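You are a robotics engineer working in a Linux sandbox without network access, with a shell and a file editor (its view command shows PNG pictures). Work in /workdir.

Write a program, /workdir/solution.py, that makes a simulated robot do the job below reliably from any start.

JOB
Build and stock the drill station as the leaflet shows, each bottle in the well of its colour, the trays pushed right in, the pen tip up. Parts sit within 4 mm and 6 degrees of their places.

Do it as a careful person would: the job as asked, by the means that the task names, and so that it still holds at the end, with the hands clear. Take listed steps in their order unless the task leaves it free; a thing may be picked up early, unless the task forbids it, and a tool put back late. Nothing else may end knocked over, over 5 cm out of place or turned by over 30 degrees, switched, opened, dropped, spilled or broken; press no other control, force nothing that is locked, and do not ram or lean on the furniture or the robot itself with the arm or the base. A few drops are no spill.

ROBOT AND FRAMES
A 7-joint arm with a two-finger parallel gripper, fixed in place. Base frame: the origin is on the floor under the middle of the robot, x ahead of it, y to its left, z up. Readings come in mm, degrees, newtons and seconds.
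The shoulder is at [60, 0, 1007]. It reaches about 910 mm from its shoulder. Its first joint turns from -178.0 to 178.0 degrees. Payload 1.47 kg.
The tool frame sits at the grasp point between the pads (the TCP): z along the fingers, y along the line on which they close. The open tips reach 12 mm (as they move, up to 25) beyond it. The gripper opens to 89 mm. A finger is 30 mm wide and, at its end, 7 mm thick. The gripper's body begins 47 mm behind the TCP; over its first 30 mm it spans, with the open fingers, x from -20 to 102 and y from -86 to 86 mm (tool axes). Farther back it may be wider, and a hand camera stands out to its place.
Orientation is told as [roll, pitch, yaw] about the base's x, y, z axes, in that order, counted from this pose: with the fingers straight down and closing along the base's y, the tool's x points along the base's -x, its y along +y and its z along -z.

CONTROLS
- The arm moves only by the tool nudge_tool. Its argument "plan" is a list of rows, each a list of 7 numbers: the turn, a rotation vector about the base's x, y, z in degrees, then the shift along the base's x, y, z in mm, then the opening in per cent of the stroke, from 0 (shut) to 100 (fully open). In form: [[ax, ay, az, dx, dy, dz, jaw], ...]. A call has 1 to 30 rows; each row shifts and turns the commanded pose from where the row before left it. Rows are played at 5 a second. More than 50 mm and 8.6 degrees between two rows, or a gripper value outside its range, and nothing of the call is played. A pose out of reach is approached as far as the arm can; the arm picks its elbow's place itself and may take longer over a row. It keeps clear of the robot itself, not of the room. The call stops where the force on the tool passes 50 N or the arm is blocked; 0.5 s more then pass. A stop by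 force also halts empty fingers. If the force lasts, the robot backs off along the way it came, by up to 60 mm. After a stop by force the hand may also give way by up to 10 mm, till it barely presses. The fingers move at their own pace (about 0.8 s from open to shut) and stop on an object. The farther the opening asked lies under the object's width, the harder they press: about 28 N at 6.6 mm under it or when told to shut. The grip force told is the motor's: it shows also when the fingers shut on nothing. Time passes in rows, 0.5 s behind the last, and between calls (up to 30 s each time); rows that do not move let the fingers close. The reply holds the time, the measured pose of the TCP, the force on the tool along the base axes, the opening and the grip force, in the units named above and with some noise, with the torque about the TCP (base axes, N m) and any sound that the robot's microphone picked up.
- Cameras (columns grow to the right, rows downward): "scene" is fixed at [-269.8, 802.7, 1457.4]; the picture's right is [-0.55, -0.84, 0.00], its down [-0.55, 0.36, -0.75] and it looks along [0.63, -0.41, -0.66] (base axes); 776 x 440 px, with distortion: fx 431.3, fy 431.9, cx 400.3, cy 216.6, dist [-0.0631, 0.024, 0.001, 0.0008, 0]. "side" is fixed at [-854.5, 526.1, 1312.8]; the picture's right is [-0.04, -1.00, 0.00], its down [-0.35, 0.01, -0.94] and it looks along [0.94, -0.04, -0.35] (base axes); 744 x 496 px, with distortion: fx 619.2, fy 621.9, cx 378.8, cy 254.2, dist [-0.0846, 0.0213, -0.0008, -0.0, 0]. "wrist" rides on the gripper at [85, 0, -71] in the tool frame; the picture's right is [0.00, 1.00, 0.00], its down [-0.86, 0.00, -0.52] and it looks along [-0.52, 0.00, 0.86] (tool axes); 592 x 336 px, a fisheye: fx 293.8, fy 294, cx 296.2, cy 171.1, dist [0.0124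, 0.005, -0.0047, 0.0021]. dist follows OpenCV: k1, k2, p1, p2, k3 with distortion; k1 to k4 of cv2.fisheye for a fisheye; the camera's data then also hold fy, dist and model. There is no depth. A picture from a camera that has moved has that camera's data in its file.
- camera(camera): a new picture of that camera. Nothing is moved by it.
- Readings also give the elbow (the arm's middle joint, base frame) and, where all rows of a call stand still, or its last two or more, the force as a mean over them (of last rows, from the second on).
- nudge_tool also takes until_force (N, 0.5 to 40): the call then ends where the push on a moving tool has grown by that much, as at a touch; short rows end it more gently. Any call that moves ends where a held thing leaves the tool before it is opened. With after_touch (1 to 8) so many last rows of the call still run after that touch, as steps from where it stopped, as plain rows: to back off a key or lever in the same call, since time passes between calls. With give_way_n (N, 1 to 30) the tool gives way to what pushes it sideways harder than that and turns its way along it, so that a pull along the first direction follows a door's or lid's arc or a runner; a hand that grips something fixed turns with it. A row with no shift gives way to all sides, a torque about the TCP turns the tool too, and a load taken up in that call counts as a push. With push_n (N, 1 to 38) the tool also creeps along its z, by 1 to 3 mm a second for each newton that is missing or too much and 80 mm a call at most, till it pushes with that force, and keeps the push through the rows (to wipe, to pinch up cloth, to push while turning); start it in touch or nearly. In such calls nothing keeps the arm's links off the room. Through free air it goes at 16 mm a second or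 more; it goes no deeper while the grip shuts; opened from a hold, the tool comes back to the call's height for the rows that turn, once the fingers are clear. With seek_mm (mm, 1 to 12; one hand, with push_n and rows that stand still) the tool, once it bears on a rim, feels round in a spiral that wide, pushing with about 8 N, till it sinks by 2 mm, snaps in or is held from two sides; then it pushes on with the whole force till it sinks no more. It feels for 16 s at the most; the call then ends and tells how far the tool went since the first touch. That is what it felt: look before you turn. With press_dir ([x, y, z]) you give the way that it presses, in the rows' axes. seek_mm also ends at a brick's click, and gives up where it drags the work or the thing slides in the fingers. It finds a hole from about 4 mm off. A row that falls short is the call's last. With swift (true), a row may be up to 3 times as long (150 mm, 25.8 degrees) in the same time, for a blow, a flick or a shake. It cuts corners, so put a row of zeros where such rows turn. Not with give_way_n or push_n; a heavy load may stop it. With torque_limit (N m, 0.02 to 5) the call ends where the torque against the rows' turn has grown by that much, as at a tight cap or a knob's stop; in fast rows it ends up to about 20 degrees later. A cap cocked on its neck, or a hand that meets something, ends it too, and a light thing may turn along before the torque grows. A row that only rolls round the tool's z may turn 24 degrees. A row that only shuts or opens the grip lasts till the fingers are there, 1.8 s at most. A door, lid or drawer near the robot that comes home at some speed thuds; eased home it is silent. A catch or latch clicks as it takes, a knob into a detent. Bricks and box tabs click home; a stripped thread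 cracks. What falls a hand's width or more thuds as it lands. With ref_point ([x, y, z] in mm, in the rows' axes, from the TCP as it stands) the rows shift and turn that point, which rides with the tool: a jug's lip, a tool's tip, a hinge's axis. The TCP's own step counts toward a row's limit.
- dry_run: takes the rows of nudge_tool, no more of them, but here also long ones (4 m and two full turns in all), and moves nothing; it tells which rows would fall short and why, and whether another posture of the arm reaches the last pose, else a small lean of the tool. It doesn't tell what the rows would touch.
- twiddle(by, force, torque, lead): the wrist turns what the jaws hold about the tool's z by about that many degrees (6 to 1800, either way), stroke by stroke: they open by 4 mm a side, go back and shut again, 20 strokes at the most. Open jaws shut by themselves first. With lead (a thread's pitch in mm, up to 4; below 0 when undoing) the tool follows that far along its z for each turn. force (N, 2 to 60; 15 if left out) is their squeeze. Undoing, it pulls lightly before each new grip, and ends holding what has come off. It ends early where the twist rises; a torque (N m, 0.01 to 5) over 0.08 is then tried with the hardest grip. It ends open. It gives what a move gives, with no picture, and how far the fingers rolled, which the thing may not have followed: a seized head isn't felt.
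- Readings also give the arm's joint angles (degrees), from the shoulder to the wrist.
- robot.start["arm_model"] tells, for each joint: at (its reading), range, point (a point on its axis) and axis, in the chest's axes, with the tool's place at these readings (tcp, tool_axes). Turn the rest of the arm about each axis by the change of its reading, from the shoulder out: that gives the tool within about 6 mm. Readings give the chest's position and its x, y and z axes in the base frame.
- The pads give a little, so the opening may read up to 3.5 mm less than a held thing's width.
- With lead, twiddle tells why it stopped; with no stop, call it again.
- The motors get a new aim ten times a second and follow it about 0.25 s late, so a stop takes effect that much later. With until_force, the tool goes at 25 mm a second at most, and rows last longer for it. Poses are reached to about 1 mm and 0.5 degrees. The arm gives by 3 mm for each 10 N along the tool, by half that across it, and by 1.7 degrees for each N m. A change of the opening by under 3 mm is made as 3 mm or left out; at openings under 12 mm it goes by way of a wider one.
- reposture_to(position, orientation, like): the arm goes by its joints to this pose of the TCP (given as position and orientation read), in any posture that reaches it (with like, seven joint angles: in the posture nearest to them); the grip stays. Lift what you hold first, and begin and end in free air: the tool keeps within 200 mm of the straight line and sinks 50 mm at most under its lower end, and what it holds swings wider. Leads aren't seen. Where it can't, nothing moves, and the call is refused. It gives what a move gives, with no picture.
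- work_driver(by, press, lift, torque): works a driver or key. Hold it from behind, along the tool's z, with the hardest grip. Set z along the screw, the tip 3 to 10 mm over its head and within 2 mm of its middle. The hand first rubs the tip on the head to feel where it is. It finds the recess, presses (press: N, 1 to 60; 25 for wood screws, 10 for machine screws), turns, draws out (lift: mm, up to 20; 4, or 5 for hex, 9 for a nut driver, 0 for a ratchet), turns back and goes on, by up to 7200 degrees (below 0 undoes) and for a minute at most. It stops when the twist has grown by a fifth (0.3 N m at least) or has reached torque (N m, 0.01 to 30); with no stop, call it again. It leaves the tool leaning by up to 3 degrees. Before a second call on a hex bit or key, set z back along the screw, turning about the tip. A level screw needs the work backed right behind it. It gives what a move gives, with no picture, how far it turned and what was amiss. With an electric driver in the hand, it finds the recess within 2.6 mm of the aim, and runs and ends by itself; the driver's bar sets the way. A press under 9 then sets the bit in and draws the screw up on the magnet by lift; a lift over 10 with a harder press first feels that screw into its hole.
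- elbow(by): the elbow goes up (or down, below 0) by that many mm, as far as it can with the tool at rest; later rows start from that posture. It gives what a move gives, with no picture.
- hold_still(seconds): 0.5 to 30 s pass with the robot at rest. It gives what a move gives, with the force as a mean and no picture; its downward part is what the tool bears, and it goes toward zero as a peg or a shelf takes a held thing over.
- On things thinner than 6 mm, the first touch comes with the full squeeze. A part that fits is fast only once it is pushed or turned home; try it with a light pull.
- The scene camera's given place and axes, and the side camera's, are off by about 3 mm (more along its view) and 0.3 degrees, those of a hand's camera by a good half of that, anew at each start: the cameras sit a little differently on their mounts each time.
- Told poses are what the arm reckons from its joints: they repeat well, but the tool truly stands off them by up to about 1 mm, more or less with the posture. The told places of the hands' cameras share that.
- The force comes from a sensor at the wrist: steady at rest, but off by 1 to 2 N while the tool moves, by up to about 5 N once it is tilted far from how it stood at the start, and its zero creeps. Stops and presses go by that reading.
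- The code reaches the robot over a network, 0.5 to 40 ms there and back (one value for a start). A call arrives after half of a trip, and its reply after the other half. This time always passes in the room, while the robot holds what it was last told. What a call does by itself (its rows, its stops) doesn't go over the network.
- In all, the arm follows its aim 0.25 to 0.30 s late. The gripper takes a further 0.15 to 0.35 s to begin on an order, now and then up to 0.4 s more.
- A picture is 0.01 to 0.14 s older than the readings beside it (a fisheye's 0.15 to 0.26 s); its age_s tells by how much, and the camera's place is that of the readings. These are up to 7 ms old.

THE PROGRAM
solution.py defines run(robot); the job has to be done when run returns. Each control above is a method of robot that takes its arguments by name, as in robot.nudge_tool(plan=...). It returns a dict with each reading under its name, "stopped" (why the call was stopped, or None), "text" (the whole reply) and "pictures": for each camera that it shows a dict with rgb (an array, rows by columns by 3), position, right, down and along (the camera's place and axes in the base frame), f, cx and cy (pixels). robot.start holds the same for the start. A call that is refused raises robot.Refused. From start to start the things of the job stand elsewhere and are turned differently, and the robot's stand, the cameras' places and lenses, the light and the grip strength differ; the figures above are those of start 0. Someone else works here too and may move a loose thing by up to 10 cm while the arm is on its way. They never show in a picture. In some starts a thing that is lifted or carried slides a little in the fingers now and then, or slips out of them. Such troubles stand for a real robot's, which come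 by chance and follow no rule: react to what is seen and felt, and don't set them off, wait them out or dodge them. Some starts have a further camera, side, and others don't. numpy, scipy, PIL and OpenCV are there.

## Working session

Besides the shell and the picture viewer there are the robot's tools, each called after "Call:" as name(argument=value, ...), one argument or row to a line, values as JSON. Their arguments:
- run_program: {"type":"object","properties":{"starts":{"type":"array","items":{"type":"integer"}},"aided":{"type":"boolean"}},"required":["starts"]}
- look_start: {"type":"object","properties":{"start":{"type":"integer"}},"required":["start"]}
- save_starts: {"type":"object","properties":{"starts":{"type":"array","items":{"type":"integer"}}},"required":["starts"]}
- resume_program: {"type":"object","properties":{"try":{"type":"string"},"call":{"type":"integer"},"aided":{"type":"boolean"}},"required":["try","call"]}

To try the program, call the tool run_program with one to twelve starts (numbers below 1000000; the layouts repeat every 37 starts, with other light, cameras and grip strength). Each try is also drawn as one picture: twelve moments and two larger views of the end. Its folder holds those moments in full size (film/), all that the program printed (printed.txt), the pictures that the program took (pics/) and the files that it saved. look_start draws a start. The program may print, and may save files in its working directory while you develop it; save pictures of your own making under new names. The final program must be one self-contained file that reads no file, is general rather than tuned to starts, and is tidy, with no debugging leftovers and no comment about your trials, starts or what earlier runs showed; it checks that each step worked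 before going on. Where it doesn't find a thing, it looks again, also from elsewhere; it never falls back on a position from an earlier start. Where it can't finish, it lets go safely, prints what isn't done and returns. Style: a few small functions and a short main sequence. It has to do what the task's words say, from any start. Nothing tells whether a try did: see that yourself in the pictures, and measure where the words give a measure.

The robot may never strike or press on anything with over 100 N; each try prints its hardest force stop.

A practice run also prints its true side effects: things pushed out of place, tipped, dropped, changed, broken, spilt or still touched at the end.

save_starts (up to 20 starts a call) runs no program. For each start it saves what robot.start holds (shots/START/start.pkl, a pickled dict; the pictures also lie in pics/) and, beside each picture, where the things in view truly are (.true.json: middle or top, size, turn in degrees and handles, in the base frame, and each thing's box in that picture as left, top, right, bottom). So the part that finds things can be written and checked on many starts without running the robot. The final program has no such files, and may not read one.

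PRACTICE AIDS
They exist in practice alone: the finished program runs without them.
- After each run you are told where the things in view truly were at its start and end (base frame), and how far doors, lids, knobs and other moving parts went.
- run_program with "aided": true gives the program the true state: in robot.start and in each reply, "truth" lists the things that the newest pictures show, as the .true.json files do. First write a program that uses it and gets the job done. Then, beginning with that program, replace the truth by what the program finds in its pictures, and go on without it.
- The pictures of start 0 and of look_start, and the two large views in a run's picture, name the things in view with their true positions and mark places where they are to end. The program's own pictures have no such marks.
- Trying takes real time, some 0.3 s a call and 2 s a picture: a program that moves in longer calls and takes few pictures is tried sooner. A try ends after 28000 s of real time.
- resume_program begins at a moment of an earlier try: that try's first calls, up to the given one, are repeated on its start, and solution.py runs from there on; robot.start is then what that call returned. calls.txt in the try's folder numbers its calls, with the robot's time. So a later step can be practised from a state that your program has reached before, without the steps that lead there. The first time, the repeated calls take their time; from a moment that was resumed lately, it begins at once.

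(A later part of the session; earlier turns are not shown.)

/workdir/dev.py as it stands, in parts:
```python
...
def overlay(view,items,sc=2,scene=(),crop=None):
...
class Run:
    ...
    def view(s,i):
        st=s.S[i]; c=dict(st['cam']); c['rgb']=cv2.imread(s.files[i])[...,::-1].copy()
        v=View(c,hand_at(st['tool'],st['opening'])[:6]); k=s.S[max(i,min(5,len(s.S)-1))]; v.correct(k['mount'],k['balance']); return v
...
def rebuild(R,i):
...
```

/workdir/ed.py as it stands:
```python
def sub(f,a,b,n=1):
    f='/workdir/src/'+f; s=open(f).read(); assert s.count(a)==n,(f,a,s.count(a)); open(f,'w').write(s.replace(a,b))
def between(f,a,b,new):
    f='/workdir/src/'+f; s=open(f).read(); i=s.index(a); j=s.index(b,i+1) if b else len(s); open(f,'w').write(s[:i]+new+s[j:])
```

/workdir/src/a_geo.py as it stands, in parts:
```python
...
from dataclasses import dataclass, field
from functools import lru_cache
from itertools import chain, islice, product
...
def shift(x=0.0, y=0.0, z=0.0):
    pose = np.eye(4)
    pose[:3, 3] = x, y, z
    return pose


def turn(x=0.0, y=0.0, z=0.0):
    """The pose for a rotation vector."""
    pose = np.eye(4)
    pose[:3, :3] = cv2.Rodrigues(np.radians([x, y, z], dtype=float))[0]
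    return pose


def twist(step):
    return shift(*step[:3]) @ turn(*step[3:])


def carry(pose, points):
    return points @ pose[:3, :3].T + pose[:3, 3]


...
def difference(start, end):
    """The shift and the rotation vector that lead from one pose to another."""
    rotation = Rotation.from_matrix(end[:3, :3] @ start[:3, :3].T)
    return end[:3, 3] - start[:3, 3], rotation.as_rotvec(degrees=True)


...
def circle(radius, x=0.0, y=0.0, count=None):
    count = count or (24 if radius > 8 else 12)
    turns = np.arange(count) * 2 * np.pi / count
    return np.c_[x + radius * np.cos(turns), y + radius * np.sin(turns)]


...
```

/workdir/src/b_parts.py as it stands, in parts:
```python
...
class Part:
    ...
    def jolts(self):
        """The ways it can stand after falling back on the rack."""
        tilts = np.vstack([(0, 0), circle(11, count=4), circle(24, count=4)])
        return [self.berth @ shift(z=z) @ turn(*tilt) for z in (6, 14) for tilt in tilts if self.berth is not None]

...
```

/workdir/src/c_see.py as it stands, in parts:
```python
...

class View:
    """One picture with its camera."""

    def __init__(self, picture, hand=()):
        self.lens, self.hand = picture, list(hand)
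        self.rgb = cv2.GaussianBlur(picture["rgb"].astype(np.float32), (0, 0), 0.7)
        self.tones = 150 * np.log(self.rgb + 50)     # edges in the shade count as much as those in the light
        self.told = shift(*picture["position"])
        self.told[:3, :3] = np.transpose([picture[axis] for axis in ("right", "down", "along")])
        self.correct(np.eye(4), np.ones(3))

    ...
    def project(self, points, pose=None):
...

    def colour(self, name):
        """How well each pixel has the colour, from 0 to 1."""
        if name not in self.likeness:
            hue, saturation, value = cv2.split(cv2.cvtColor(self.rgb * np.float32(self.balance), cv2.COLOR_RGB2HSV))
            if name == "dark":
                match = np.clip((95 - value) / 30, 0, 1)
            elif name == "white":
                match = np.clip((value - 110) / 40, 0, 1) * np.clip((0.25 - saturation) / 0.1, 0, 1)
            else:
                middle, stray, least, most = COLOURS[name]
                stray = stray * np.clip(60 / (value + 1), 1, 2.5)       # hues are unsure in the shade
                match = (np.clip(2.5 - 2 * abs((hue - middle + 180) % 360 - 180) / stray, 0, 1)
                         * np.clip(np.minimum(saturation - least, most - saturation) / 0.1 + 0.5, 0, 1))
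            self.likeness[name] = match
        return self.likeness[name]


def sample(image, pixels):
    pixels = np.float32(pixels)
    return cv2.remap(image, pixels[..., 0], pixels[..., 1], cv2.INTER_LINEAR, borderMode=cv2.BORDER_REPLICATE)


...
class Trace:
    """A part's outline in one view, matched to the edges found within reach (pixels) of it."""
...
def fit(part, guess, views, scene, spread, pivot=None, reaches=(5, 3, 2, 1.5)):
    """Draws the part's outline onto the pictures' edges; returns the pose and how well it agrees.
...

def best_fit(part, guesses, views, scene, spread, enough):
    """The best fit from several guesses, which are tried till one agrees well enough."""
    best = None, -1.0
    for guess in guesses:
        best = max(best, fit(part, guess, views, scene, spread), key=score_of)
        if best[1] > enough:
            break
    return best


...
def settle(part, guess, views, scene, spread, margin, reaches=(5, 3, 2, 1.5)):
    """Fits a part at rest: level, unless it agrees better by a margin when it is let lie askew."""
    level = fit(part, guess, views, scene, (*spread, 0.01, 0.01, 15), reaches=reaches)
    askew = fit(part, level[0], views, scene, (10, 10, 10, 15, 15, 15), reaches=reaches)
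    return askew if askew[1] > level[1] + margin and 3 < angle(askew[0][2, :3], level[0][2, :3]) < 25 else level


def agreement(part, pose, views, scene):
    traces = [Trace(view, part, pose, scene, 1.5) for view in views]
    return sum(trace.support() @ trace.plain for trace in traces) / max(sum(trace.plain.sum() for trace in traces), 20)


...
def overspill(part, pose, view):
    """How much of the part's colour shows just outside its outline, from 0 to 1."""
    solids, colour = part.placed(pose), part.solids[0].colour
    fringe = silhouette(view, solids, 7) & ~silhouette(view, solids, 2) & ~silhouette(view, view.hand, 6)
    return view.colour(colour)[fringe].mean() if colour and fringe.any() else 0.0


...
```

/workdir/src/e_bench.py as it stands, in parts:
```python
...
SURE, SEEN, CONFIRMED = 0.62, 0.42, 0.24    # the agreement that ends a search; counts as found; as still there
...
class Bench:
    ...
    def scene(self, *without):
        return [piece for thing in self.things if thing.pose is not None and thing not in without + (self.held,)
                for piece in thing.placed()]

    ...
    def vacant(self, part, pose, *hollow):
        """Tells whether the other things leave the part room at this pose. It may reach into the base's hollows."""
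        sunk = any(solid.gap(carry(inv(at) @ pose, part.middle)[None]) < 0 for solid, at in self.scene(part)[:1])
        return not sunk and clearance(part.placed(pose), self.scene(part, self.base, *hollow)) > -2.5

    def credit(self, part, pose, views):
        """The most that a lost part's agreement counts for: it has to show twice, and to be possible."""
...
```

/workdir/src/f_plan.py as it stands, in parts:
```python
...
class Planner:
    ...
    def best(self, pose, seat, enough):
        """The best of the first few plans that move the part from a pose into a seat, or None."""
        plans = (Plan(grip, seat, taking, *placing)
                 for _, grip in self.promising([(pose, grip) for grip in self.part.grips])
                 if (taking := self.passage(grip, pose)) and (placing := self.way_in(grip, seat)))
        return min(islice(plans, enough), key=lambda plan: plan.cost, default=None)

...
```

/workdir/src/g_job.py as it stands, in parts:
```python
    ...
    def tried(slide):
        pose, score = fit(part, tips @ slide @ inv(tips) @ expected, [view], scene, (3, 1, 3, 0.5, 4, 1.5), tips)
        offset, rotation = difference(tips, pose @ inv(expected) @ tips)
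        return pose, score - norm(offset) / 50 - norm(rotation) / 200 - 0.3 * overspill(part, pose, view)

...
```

View /workdir/a.png

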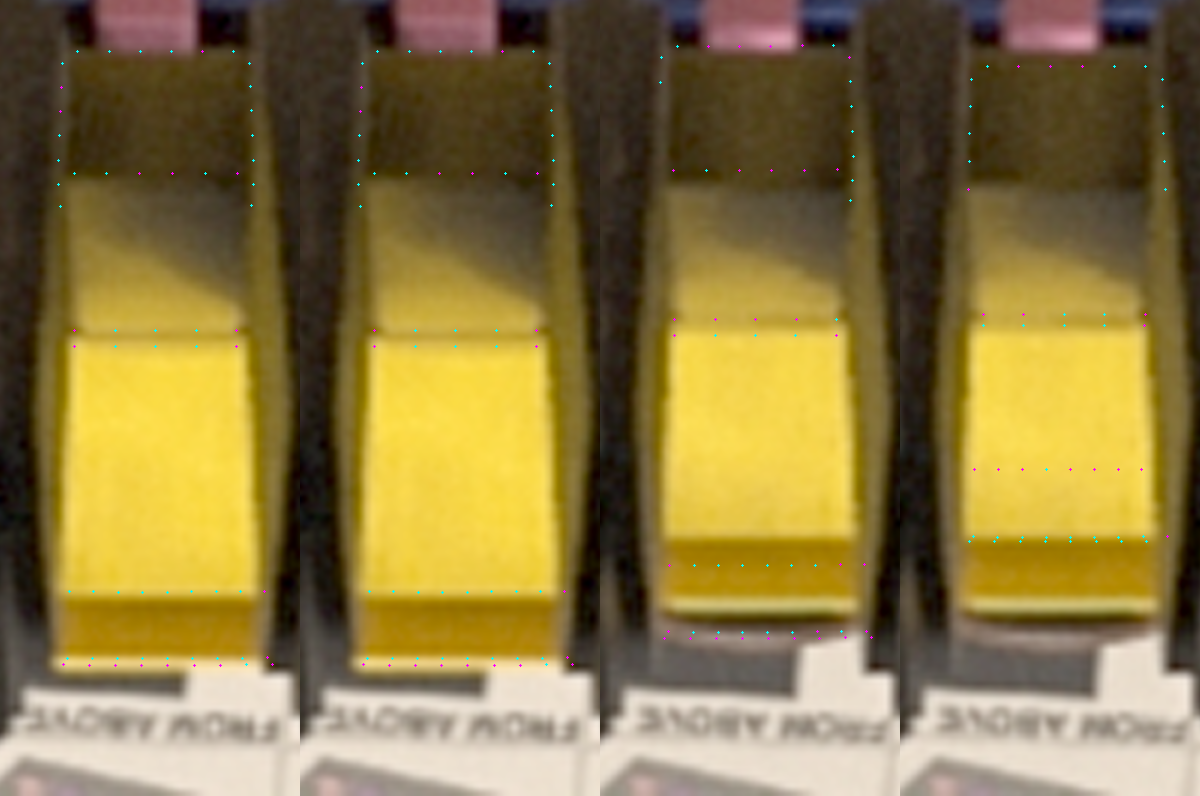

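```bash
cd /workdir && python - <<'E'
from ed import *
between('g_job.py','    def tried(slide):','def line_up','''    def tried(slide):
        pose, score = fit(part, tips @ slide @ inv(tips) @ expected, [view], scene, (3, 1, 3, 0.5, 4, 1.5), tips)
        offset, rotation = difference(tips, pose @ inv(expected) @ tips)
        doubt = norm(offset) / 50 + norm(rotation) / 200
        return pose, score - doubt - (0.3 * overspill(part, pose, view) if hollow else 0)

    hollow = any(mark.window for mark in part.marks)    # the edge of its floor is easily taken for its rim
    pose, merit = tried(np.eye(4))
    if merit < 0.7:
        slides = [turn(y=sign * swivel) for swivel in (3.5, 7, 10, 14, 22) for sign in (-1, 1)]
        slides += [shift(x, 0, z) for radius in (5, 10) for x, z in circle(radius, count=8)]
        pose, _ = max((pose, max(merit + (0.03 if hollow else 0.1), 0.3)), *map(tried, slides), key=score_of)
    if agreement(part, pose, [view], scene) > CONFIRMED:
        bench.hold = inv(arm.tool) @ pose


''')
E
cat > t54.py <<'E'
from t53 import *
R=Run('022_start11'); b,N,S=rebuild(R,59); p=N['left side']; V=[R.view(i) for i in (57,58,59)]
p.berth=R.S[56]['poses']['left side']; p.last_seen=p.berth[:3,3]; sc=b.scene(p); best=(None,0)
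for g in p.jolts():
    P,s=settle(p,g,V,sc,(25,25,25),.04,(10,6,4,2)); P2,s2=fit(p,g,V,sc,(10,10,10,15,15,15),reaches=(8,5,3,2,1.5))
    f=lambda P:np.r_[(inv(p.berth)@P)[:3,3],difference(np.eye(4),inv(p.berth)@P)[1]].round(0)
    print(f(g),'%.2f'%s,f(P),'%.2f'%s2,f(P2),b.vacant(p,P2,b.rack),round(b.credit(p,P2,V),2)); best=max(best,(P2,s2),key=score_of)
cv2.imwrite('a.png',np.hstack([cv2.resize(overlay(v,[(p,best[0])],3,sc,40),(400,400)) for v in V])[...,::-1])
E
python t54.py
```

```text
[-0.  0.  6.  0. -0. -0.] 0.28 [-1. -2.  3.  0.  0.  1.] 0.30 [-1. -2.  3. -1.  1.  1.] True 0.51
[-0.  0.  6. 11. -0. -0.] 0.23 [-2.  2.  6. 11.  0.  1.] 0.22 [-2.  2.  5. 12.  1.  1.] True 0.39
[-0.  0.  6.  0. 11. -0.] 0.27 [-0. -1.  7. -0. 11.  0.] 0.33 [-2. -3.  7. -6. 13.  1.] True 0.52
[ -0.   0.   6. -11.   0.  -0.] 0.27 [ -1.  -3.   6. -11.  -0.   0.] 0.26 [ -2.  -3.   5. -11.   0.   0.] True 0.47
[ -0.   0.   6.  -0. -11.  -0.] 0.22 [ -1.  -5.   5.   0. -11.   3.] 0.26 [-2. -3.  5. -2. -9.  0.] True 0.48
[-0.  0.  6. 24. -0. -0.] 0.18 [-3.  4.  7. 24.  0.  2.] 0.19 [-1.  3.  6. 23. -0.  0.] True 0.33
[-0.  0.  6.  0. 24. -0.] 0.28 [-1. -0.  1. -1. 24.  3.] 0.31 [-2.  1.  5.  2. 26.  1.] True 0.54
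[ -0.   0.   6. -24.   0.  -0.] 0.22 [ -2.  -4.   8. -24.   0.  -2.] 0.22 [ -2.  -4.   7. -26.   1.  -1.] True 0.39
[ -0.   0.   6.  -0. -24.  -0.] 0.15 [  1.   0.   7.   0. -24.   2.] 0.18 [ -3.  -2.   4.  -2. -21.  -2.] True 0.38
[ 0.  0. 14.  0. -0. -0.] 0.22 [-2. -2. 13. -0.  0.  0.] 0.23 [-2.  0. 15.  2.  1. -2.] True 0.43
[ 0.  0. 14. 11. -0. -0.] 0.21 [-1.  3. 13. 11. -0. -1.] 0.23 [-2.  2. 13. 11.  2. -2.] True 0.4
[ 0.  0. 14.  0. 11. -0.] 0.30 [ 1. -1. 13. -0. 11.  2.] 0.30 [ 0. -1. 14.  1. 11.  1.] True 0.49
[  0.   0.  14. -11.   0.  -0.] 0.25 [ -2.  -1.  14. -11.   0.  -0.] 0.26 [ -2.  -2.  16. -12.   2.  -1.] True 0.47
[  0.   0.  14.  -0. -11.  -0.] 0.21 [ -2.  -4.  12.   0. -11.   2.] 0.22 [ -1.  -4.  12.  -2. -10.  -0.] True 0.44
[ 0.  0. 14. 24. -0. -0.] 0.18 [-3.  4. 12. 24.  0.  2.] 0.18 [-2.  3. 13. 24.  1.  1.] True 0.33
[ 0.  0. 14.  0. 24. -0.] 0.29 [-0. -1. 16. -0. 24.  1.] 0.29 [-0.  0. 17.  3. 24.  1.] True 0.48
[  0.   0.  14. -24.   0.  -0.] 0.19 [ -1.  -5.  17. -24.   0.  -2.] 0.21 [ -2.  -4.  15. -26.   2.  -0.] True 0.4
[  0.   0.  14.  -0. -24.  -0.] 0.16 [  1.  -0.  15.   0. -24.   2.] 0.17 [  0.  -0.  13.  -2. -24.   4.] True 0.38
```

View /workdir/a.png

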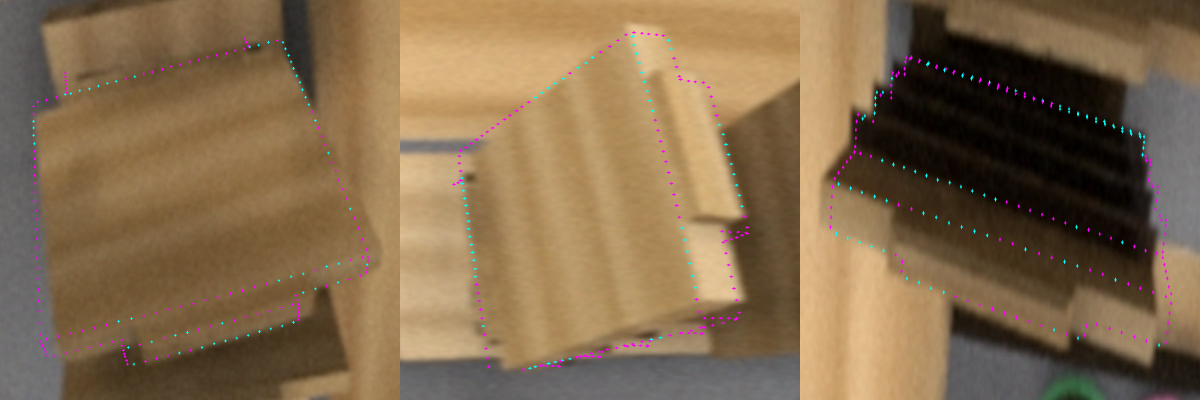

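```bash
cd /workdir && python - <<'E'
from ed import *
sub('c_see.py','''    def colour(self, name):''','''    @cached_property
    def edges(self):
        """The picture's edges, their directions as doubled angles, blurred less and less."""
        slope = (cv2.Sobel(self.tones, -1, 1, 0) + 1j * cv2.Sobel(self.tones, -1, 0, 1)) / 8
        field = (slope ** 2).sum(2) / ((abs(slope) ** 2).sum(2) + 100)
        return [cv2.GaussianBlur(np.float32(np.dstack([field.real, field.imag])), (0, 0), blur) for blur in BLURS]

    def colour(self, name):''')
sub('c_see.py','''

class View:''','''BLURS = (3, 3, 2, 2, 1.5, 1.5, 1, 1)


class View:''')
sub('a_geo.py','from functools import lru_cache','from functools import cached_property, lru_cache')
sub('c_see.py','''def best_fit(part''','''def grope(part, guess, views, scene):
    """Betters a rough guess by trying many poses round it, in a cloud that closes in on the best."""
    pivot, random = shift(*carry(guess, part.middle)), np.random.default_rng(0)
    traces = [trace for view in views if len((trace := Trace(view, part, guess, scene, 1)).points)]
    middle, spread = np.zeros(6), np.diag([6, 6, 6, 8, 8, 8]) ** 2
    for stage in range(len(BLURS)):
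        steps = random.multivariate_normal(middle, spread, 500)
        turns, merits = Rotation.from_rotvec(steps[:, 3:], degrees=True).as_matrix(), np.zeros(len(steps))
        for trace in traces:
            every = slice(None, None, 1 + len(trace.points) // 70)
            points = carry(inv(pivot) @ guess, trace.points[every]) @ turns.transpose(0, 2, 1) + steps[:, None, :3]
            found = sample(trace.view.edges[stage], trace.view.project(carry(pivot, points))) @ [1, -1j]
            merits += (found * (trace.outward[every] @ [1, 1j]) ** 2).real @ trace.plain[every]
        best = steps[np.argsort(-merits)[:25]]
        middle, spread = best.mean(0), 1.3 * np.cov(best.T)
    return pivot @ twist(middle) @ inv(pivot) @ guess


def best_fit(part''')
E
cat > t54.py <<'E'
from t53 import *
R=Run('022_start11'); b,N,S=rebuild(R,59); p=N['left side']; V=[R.view(i) for i in (57,58,59)]
p.berth=R.S[56]['poses']['left side']; p.last_seen=p.berth[:3,3]; sc=b.scene(p); best=(None,0)
for g in p.jolts():
    t=time.time(); P=grope(p,g,V,sc); t=time.time()-t; P2,s2=fit(p,P,V,sc,(5,5,5,6,6,6),reaches=(3,2,1.5))
    f=lambda P:np.r_[(inv(p.berth)@P)[:3,3],difference(np.eye(4),inv(p.berth)@P)[1]].round(0)
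    print(f(g),'%.2fs'%t,'%.2f'%s2,f(P2),b.vacant(p,P2,b.rack),round(b.credit(p,P2,V),2)); best=max(best,(P2,s2),key=score_of)
cv2.imwrite('a.png',np.hstack([cv2.resize(overlay(v,[(p,best[0])],3,sc,40),(400,400)) for v in V])[...,::-1])
E
python t54.py
```

```text
[-0.  0.  6.  0. -0. -0.] 0.12s 0.55 [ 0. -3.  8. -9. 11. -0.] True 0.75
[-0.  0.  6. 11. -0. -0.] 0.06s 0.23 [-19.  -2.  -7.   4.   7.   3.] True 0.44
[-0.  0.  6.  0. 11. -0.] 0.05s 0.48 [-3. -3.  8. -9. 13. -0.] True 0.66
[ -0.   0.   6. -11.   0.  -0.] 0.06s 0.55 [ 0. -3.  8. -9. 11. -0.] True 0.76
[ -0.   0.   6.  -0. -11.  -0.] 0.06s 0.55 [ 0. -3.  8. -9. 11. -0.] True 0.74
[-0.  0.  6. 24. -0. -0.] 0.06s 0.18 [-20.   1.  -4.  22.   3.  11.] True 0.38
[-0.  0.  6.  0. 24. -0.] 0.05s 0.29 [ 2. -2. 12. -1. 43.  0.] False 0.49
[ -0.   0.   6. -24.   0.  -0.] 0.06s 0.56 [ 0. -3.  8. -9. 11. -0.] True 0.77
[ -0.   0.   6.  -0. -24.  -0.] 0.05s 0.14 [ 20.  -4.  -3. -10. -42.  23.] True 0.28
[ 0.  0. 14.  0. -0. -0.] 0.05s 0.55 [ 0. -3.  8. -9. 11. -0.] True 0.73
[ 0.  0. 14. 11. -0. -0.] 0.06s 0.19 [-28.  -2.  15.   1.  22.   1.] True 0.42
[ 0.  0. 14.  0. 11. -0.] 0.06s 0.56 [ 0. -3.  8. -9. 11. -0.] True 0.75
[  0.   0.  14. -11.   0.  -0.] 0.05s 0.55 [ 0. -3.  8. -9. 11. -0.] True 0.74
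[  0.   0.  14.  -0. -11.  -0.] 0.06s 0.21 [-17.   0. -10.  -8.   5. -26.] True 0.42
[ 0.  0. 14. 24. -0. -0.] 0.05s 0.15 [-21.   0.  -2.  21.  -8.  -0.] True 0.33
[ 0.  0. 14.  0. 24. -0.] 0.06s 0.37 [ 6. -2.  9. -0. 40.  0.] False 0.6
[  0.   0.  14. -24.   0.  -0.] 0.06s 0.56 [ 0. -3.  8. -9. 11. -0.] True 0.76
[  0.   0.  14.  -0. -24.  -0.] 0.05s 0.22 [ 14.   1.  11.   5. -16. -12.] True 0.35
```

View /workdir/a.png

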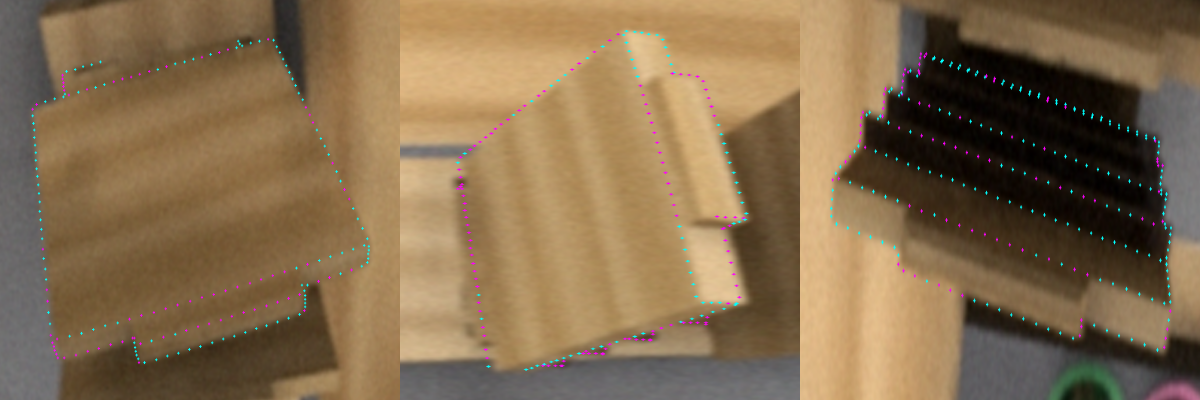

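```bash
cd /workdir; ls; wc -l src/*; cat src/a_geo.py src/b_parts.py
```

```text
a.png
all_truth.txt
build.py
cal0.npy
col1.py
dev.py
ed.py
leaflets.pkl
lg.sh
m1.py
m2.py
m3.py
meas.py
o1.txt
o2.txt
pen28.pkl
pen4.pkl
pics
r.py
reg.pkl
resume.py
runs
shots
skipb.py
solution.py
src
src_017
src_021
src_022
start0
t1.py
t10.py
t11.py
t12.py
t13.py
t14.py
t15.py
t16.py
t17.py
t18.py
t19.py
t2.py
t20.py
t21.py
t22.py
t23.py
t24.py
t25.py
t26.py
t27.py
t28.py
t29.py
t3.py
t30.py
t31.py
t32.py
t33.py
t34.py
t35.py
t36.py
t37.py
t38.py
t39.py
t4.py
t40.py
t41.py
t42.py
t43.py
t44.py
t45.py
t46.py
t47.py
t48.py
t49.py
t5.py
t50.py
t51.py
t52.py
t53.py
t54.py
t6.py
t7.py
t8.py
t9.py
util.py
v
x1.py
x2.py
x3.py
xlib.py
  158 src/a_geo.py
  184 src/b_parts.py
  318 src/c_see.py
  167 src/d_arm.py
  283 src/e_bench.py
  202 src/f_plan.py
  304 src/g_job.py
  112 src/z_debug.py
 1728 total
"""Builds and stocks the drill station.

Lengths are in mm, angles in degrees, forces in newtons; a pose is a 4x4 matrix.
Every part is a handful of convex solids. The same model serves to find the part
in the pictures, to measure how it sits in the fingers and to keep the hand clear of it.
"""
from dataclasses import dataclass, field
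from functools import cached_property, lru_cache
from itertools import chain, islice, product
from operator import itemgetter

import cv2
import numpy as np
from numpy.linalg import inv, norm
from scipy.spatial import ConvexHull
from scipy.spatial.transform import Rotation


class Setback(Exception):
    """A step did not work out."""


class Barred(Setback):
    """The arm cannot go that way."""


class Fumbled(Setback):
    """The fingers did not get round a part."""


# ---------------------------------------------------------------- geometry

def shift(x=0.0, y=0.0, z=0.0):
    pose = np.eye(4)
    pose[:3, 3] = x, y, z
    return pose


def turn(x=0.0, y=0.0, z=0.0):
    """The pose for a rotation vector."""
    pose = np.eye(4)
    pose[:3, :3] = cv2.Rodrigues(np.radians([x, y, z], dtype=float))[0]
    return pose


def twist(step):
    return shift(*step[:3]) @ turn(*step[3:])


def carry(pose, points):
    return points @ pose[:3, :3].T + pose[:3, 3]


def unit(vectors):
    return vectors / (norm(vectors, axis=-1, keepdims=True) + 1e-12)


def difference(start, end):
    """The shift and the rotation vector that lead from one pose to another."""
    rotation = Rotation.from_matrix(end[:3, :3] @ start[:3, :3].T)
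    return end[:3, 3] - start[:3, 3], rotation.as_rotvec(degrees=True)


def angle(a, b):
    return np.degrees(np.arccos(np.clip(unit(a) @ unit(b), -1, 1)))


class Solid:
    """A convex piece of a thing, with points strung along its edges."""

    def __init__(self, corners, colour=None, plain=1.0, window=None):
        corners = np.array(corners, float)
        hull = ConvexHull(corners)
        self.colour, self.corners = colour, corners
        self.plain = plain      # how plainly its edges show; clear plastic hardly does
        self.window = window    # for a piece at the bottom of a hollow: the opening through which it is seen
        self.centre = (corners.min(0) + corners.max(0)) / 2
        self.radius = norm(corners - self.centre, axis=1).max()
        self.planes = np.unique(hull.equations.round(5), axis=0)
        rows = []
        for face, corner in np.ndindex(hull.neighbors.shape):
            other = hull.neighbors[face, corner]
            planes = hull.equations[[face, other]]
            a, b = corners[np.delete(hull.simplices[face], corner)]
            if other > face and planes[0, :3] @ planes[1, :3] < 0.9999 and norm(b - a) > 0.5:
                count = 1 if norm(b - a) < 5.9 else min(int(3 + norm(b - a) / 4), 40)
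                for share in (np.arange(count) + 0.5) / count:
                    rows.append(np.r_[a + share * (b - a), unit(b - a), planes.ravel()])
        self.points, self.tangents, *self.faces = np.split(np.array(rows), [3, 6, 10], axis=1)
        self.probes = np.vstack([self.points, corners, corners.mean(0)])

    def showing(self, eye, up):
        """Which edge points the eye sees plainly: the rim of the lit top, and the outline."""
        facing = np.array([face @ np.r_[eye, 1] > 0 for face in self.faces])
        rising = np.array([face[:, :3] @ up for face in self.faces])
        rim = (facing & (rising > 0.8) & (rising[::-1] < 0.6)).any(0)
        rays = self.points - eye
        wall = np.ptp(self.corners @ up) * abs(unit(np.cross(rays, self.tangents)) @ up) / norm(rays, axis=1)
        return rim | (facing[0] != facing[1]) & ((rising.min(0) > -0.8) | (wall > 0.02))

    def gap(self, points):
        """How near the nearest of the points comes; below zero inside."""
        return (points @ self.planes[:, :3].T + self.planes[:, 3]).max(1).min()

    def crossing(self, eye, points):
        """Where the rays enter the solid (1 is at the point); inf where they miss."""
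        rate = (points - eye) @ self.planes[:, :3].T + 1e-9
        at = -(self.planes @ np.r_[eye, 1] + 0.3) / rate
        enter = np.where(rate < 0, at, 0).max(1)
        return np.where(enter < np.where(rate > 0, at, np.inf).min(1), enter, np.inf)


def prism(outline, zs, colour=None):
    return Solid([(x, y, z) for x, y in outline for z in zs], colour)


def box(xs, ys, zs, colour=None):
    return prism(product(xs, ys), zs, colour)


def circle(radius, x=0.0, y=0.0, count=None):
    count = count or (24 if radius > 8 else 12)
    turns = np.arange(count) * 2 * np.pi / count
    return np.c_[x + radius * np.cos(turns), y + radius * np.sin(turns)]


def turned(profile, colour=None, plain=1.0):
    """A round solid from pairs of radius and height."""
    return Solid([(x, y, z) for radius, z in profile for x, y in circle(radius)], colour, plain)


def span(width, middle=0.0):
    return middle - width / 2, middle + width / 2


def film(z):
    """The heights of a marking that lies on a face at z."""
    return z - 0.01, z


def clearance(these, those):
    """The least gap between two lists of (solid, pose): 30 at the most, and only roughly under -3."""
    if not these or not those:
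        return 30.0
    centres = [np.array([carry(pose, solid.centre) for solid, pose in group]) for group in (these, those)]
    radii = [np.array([solid.radius for solid, _ in group]) for group in (these, those)]
    apart = norm(centres[0][:, None] - centres[1], axis=2) - radii[0][:, None] - radii[1]
    least = 30.0
    for i, j in zip(*np.unravel_index(np.argsort(apart, axis=None), apart.shape)):
        if apart[i, j] >= least or least < -3:
            break
        (a, pose_a), (b, pose_b) = these[i], those[j]
        a_in_b = inv(pose_b) @ pose_a
        if b.gap(carry(a_in_b, a.centre)[None]) - a.radius < least:
            least = min(least, b.gap(carry(a_in_b, a.probes)), a.gap(carry(inv(a_in_b), b.probes)))
    return least


# ---------------------------------------------------------------- the kit
# The station's frame lies in the middle of the base's top face: x runs along
# the base, y from the open front of the tower to its back.

BASE_HEIGHT, MAT, WELL_DEPTH, TAB = 22.0, 6.0, 16.0, 13.0
WELLS = {"red": (-121, 2), "orange": (-76, 2), "yellow": (76, 2), "green": (121, 2),
         "teal": (-121, -43), "blue": (-76, -43), "purple": (76, -43), "pink": (121, -43)}
TOWER_Y, SIDE_X, BACK_Y, TOWER_HEIGHT = -8.0, 33.0, 45.0, 93.5
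RAIL_TOPS = {"blue": 10.0, "pink": 31.0, "yellow": 52.0, "teal": 73.0}
PEN_HOLE = (98, 44)
DOWN = np.diag([-1.0, 1.0, -1.0, 1.0])      # the tool's pose at zero orientation


@dataclass(eq=False)
class Grip:
    tool: np.ndarray    # the tool's pose in the part's frame
    width: float
    cost: float = 0.0


@dataclass(eq=False)
class Part:
    name: str
    solids: list                                # its main body comes first
    rests: list                                 # the ways it can stand or lie, the right way up first
    marks: list = field(default_factory=list)   # holes and rims: seen, but no obstacle
    period: int = 360                           # it looks the same after this turn about its z; 0 if round
    grips: list = field(default_factory=list)
    slots: tuple = ()                           # where along the rack it may stand
    pose: np.ndarray = None                     # None while it is not known
    last_seen: np.ndarray = None                # the point near which it was lost
    berth: np.ndarray = None                    # its pose in the rack
    mirages: list = field(default_factory=list)     # points where a close look did not bear it out

    def lose(self, near=None):
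        self.pose, self.last_seen = None, carry(self.pose, self.middle) if near is None else near
        return self

    @property
    def corners(self):
        return np.vstack([piece.corners for piece in self.solids + self.marks])

    @property
    def middle(self):
        return (self.corners.min(0) + self.corners.max(0)) / 2

    def end_for_end(self, pose):
        centre = carry(pose, self.solids[0].centre if self.period else self.middle)
        return shift(*centre) @ turn(z=180) @ shift(*-centre) @ pose

    def resting(self, pose, height=0.0):
        """The part turned as in this pose, its middle over the origin and its lowest point at the height."""
        return shift(*-carry(pose, self.middle)[:2], height - carry(pose, self.corners)[:, 2].min()) @ pose

    def tumbles(self):
        """The ways it can lie after a fall: on other things, or leaning on them."""
        return ([self.resting(rest, height) for rest in self.rests for height in (12, 24, 40, 56)]
                + [self.resting(turn(y=tilt) @ turn(z=spin), height) for tilt in range(22, 170, 22) for height in (3, 22)
                   for spin in np.arange(0, self.period or 1, 28 / sine(tilt))])

    def jolts(self):
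        """The ways it can stand after falling back on the rack."""
        tilts = np.vstack([(0, 0), circle(11, count=4), circle(24, count=4)])
        return [self.berth @ shift(z=z) @ turn(*tilt) for z in (6, 14) for tilt in tilts if self.berth is not None]

    def placed(self, pose=None):
        return [(solid, self.pose if pose is None else pose) for solid in self.solids]


def tip_reach(opening):
    """How far the finger tips stand beyond the TCP."""
    return np.sqrt(55 ** 2 - (opening / 2 - 9.035) ** 2) - 30.04


def pinches(frame, width, tilt, depth=0.0, aside=0.0, cost=0.0):
    """Grips that close along the frame's y, tilted about it, with the camera on either side.

    The tips reach depth beyond the frame's origin and stand aside along their own edge.
    """
    fingers = frame @ turn(y=tilt) @ shift(aside, 0, tip_reach(width) - depth)
    return [Grip(fingers @ turn(z=spin) @ DOWN, width, cost) for spin in (0, 180)]


def all_round(z, width, tilt, **how):
    return [grip for spin in range(0, 360 if tilt else 180, 15)
            for grip in pinches(shift(z=z) @ turn(z=spin), width, tilt, **how)]


def sine(degrees):
    return abs(np.sin(np.radians(degrees)))


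def base_part():
    marks = [prism(circle(19.1, *at), film(0), colour) for colour, at in WELLS.items()]
    marks += [prism(circle(14.3, *at), film(0)) for at in WELLS.values()]
    marks += [box(span(8.3, x), span(70.5, TOWER_Y), film(0)) for x in (-SIDE_X, SIDE_X)]
    marks += [box(span(40.5), span(6.35, BACK_Y), film(0)), prism(circle(4.6, *PEN_HOLE), film(0))]
    return Part("base", [box(span(286), span(130), (-BASE_HEIGHT, 0))], [shift(z=BASE_HEIGHT)], marks)


def rack_part():
    return Part("rack", [box(span(230), span(90), (MAT - BASE_HEIGHT, 0), "wood")], [shift(z=BASE_HEIGHT)], period=180)


def leaflet_part():
    sheet = Solid(carry(turn(x=-29), box(span(420), (0, 2), (0, 297)).corners), "white")
    stand = Solid(np.vstack([sheet.corners, sheet.corners * (1, 1, 0)]) + (0, 1, 0), plain=0)
    return Part("leaflet", [sheet, stand], [shift(z=8)])


def bottle_part(colour):
    solids = [turned([(11.8, 1), (11.8, 35.5)], colour, plain=0.25), turned([(14.3, 39.3), (14.3, 50.4)], colour)]
    glass = turned([(13.3, 0), (13.3, 39.3)], plain=0.15)
    grips = [grip for tilt, z, depth in ((0, 36, 0), (15, 36, 0), (30, 36, 0), (45, 36, 0), (55, 37, 3), (70, 38, 6),
                                         (90, 40, 6), (110, 46, 5), (130, 50, 1))
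             for grip in all_round(z, 28.6, tilt, depth=depth)]
    grips += [grip for spin in range(0, 360, 15) for aside in (-6, 0, 6)
              for grip in pinches(shift(z=25.4) @ turn(z=spin) @ turn(x=90), 50.7, 0, 2, aside, cost=3)]
    rests = [shift(z=MAT - 1), shift(z=14) @ turn(y=90), shift(z=53) @ turn(y=180)]
    return Part(colour + " bottle", solids, rests, [glass], 0, grips)


def side_part(name):
    solids = [box(span(8), span(96), (0, TOWER_HEIGHT), "wood"),
              box(span(8), span(49.6), (TOWER_HEIGHT, TOWER_HEIGHT + 8), "wood"),
              box(span(8), span(70), (-TAB, 0), "wood")]
    solids += [box((4, 10), span(96), (top - 2.5, top), "dark") for top in RAIL_TOPS.values()]
    grips = [grip for tilt in range(-40, 41, 10) for grip in pinches(shift(z=78 + 15 * sine(tilt)) @ turn(z=90), 8, tilt)]
    grips += [grip for end, z, tilt in product((-1, 1), (20, 41, 62), range(40, 141, 25))
              for grip in pinches(shift(3, 36 * end, z) @ turn(z=90), 14, end * tilt, cost=12)]
    grips += [grip for end, (tilt, z) in product((-1, 1), ((15, 96.5), (35, 99.3), (45, 101.2), (55, 104)))
              for grip in pinches(shift(-2.5 * end, 0, z), 49.6, end * tilt, aside=15 * end, cost=12)]
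    grips += [grip for end in (-1, 1) for grip in pinches(shift(0, 0, -16.5), 70, 90 * end, 2.5, cost=14)]
    rests = [shift(z=BASE_HEIGHT), shift(z=6) @ turn(y=-90), shift(z=12) @ turn(y=90)]
    return Part(name, solids, rests, grips=grips, slots=(30, 90))


def back_part():
    solids = [box(span(56), span(6), (0, 92), "wood"), box(span(40), span(6), (-TAB, 0), "wood")]
    grips = [grip for tilt in range(-40, 41, 10) for grip in pinches(shift(z=77 + 10 * sine(tilt)), 6, tilt)]
    grips += [grip for end, z, tilt in product((-1, 1), (20, 60), range(60, 151, 30))
              for grip in pinches(shift(16 * end, 0, z), 6, end * tilt, cost=12)]
    grips += [grip for end, z, (tilt, aside) in product((-1, 1), (45, 75), ((35, 15), (45, 15), (55, 15), (90, 0)))
              for grip in pinches(shift(0, -1.7 * end, z) @ turn(z=90), 56, end * tilt, aside=aside * end, cost=12)]
    return Part("back", solids, [shift(z=BASE_HEIGHT), shift(z=5) @ turn(x=90)], period=180, grips=grips, slots=(40,))


def roof_part():
    solids = [box(span(94), span(100), (0, 8), "wood"), turned([(22, 8), (22, 20)])]
    marks = [box(span(9.4, x), span(51.6), film(8)) for x in (-SIDE_X, SIDE_X)] + [prism(circle(17.4), film(20))]
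    grips = all_round(10.5, 44, 0) + all_round(13, 44, 20, aside=-7, cost=1)
    return Part("roof", solids, [shift(z=MAT)], marks, 180, grips)


def tray_part(colour):
    """Its frame lies under the middle of its far end."""
    outer, inner = ([(side * x, y) for x, y in half for side in (-1, 1)] for half in (
        [(28, -96), (28, -4.7), (23.3, 0)], [(25, -93), (25, -6), (22, -3)]))
    solids = [prism(outer, (0, 11), colour), box(span(13.8), (-119.5, -96), (0, 10.7), colour)]
    grips = [grip for tilt, y in ((0, -128), (15, -127), (15, -130), (25, -121), (32, -118), (40, -117))
             for grip in pinches(shift(0, y, 1.5) @ turn(z=-90), 13.8, tilt, aside=-15)]
    grips += [grip for tilt in (-15, -30) for grip in pinches(shift(0, -99, 1.5) @ turn(z=-90), 13.8, tilt, aside=15)]
    grips += [grip for tilt in (-25, 0, 25) for grip in pinches(shift(0, -52, 7) @ turn(z=90), 56, tilt, aside=-tilt / 4, cost=1)]
    floor = Solid(prism(inner, film(1.8)).corners, window=prism(inner, (9.5, 11.3)))
    return Part(colour + " tray", solids, [shift(z=MAT - 1)], [prism(inner, film(11)), floor], grips=grips)


def pen_part():
    solids = [turned([(5.1, 37), (6.6, 40.3), (6.6, 66.5), (5.1, 73)], "dark"), turned([(4.6, -10.5), (4.6, 37)], "orange"),
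              turned([(5.1, 73), (1.4, 90.5)], "orange"), turned([(0.9, 90.5), (0.9, 98)])]
    grips = [grip for tilt in (0, 15, 30, 45) for grip in all_round(46, 13.4, tilt)]
    grips += [grip for tilt, aside in ((35, 9.5), (45, 8.6), (55, 7.2))
              for grip in all_round(48, 13.4, tilt, aside=aside, cost=4)]
    grips += [grip for z, width in ((5, 9.2), (22, 9.2), (53, 13.4)) for grip in all_round(z, width, 90, depth=3.5, cost=4)]
    return Part("pen", solids, [shift(z=BASE_HEIGHT), shift(z=8) @ turn(y=90)], period=0, grips=grips, slots=(100,))


def pot_part():
    grips = all_round(15, 32.4, 0) + all_round(17, 32.4, 20, aside=-8, cost=1)
    grips += [grip for tilt in (0, 20, 45, 90, 135) for grip in all_round(12, 32.4, tilt, cost=1)]
    return Part("wax pot", [turned([(16.2, 0), (16.2, 23.7)])], [shift(z=MAT - 1), shift(z=19) @ turn(y=90)],
                [prism(circle(11.9), film(23.7), "wax")], 0, grips)
```

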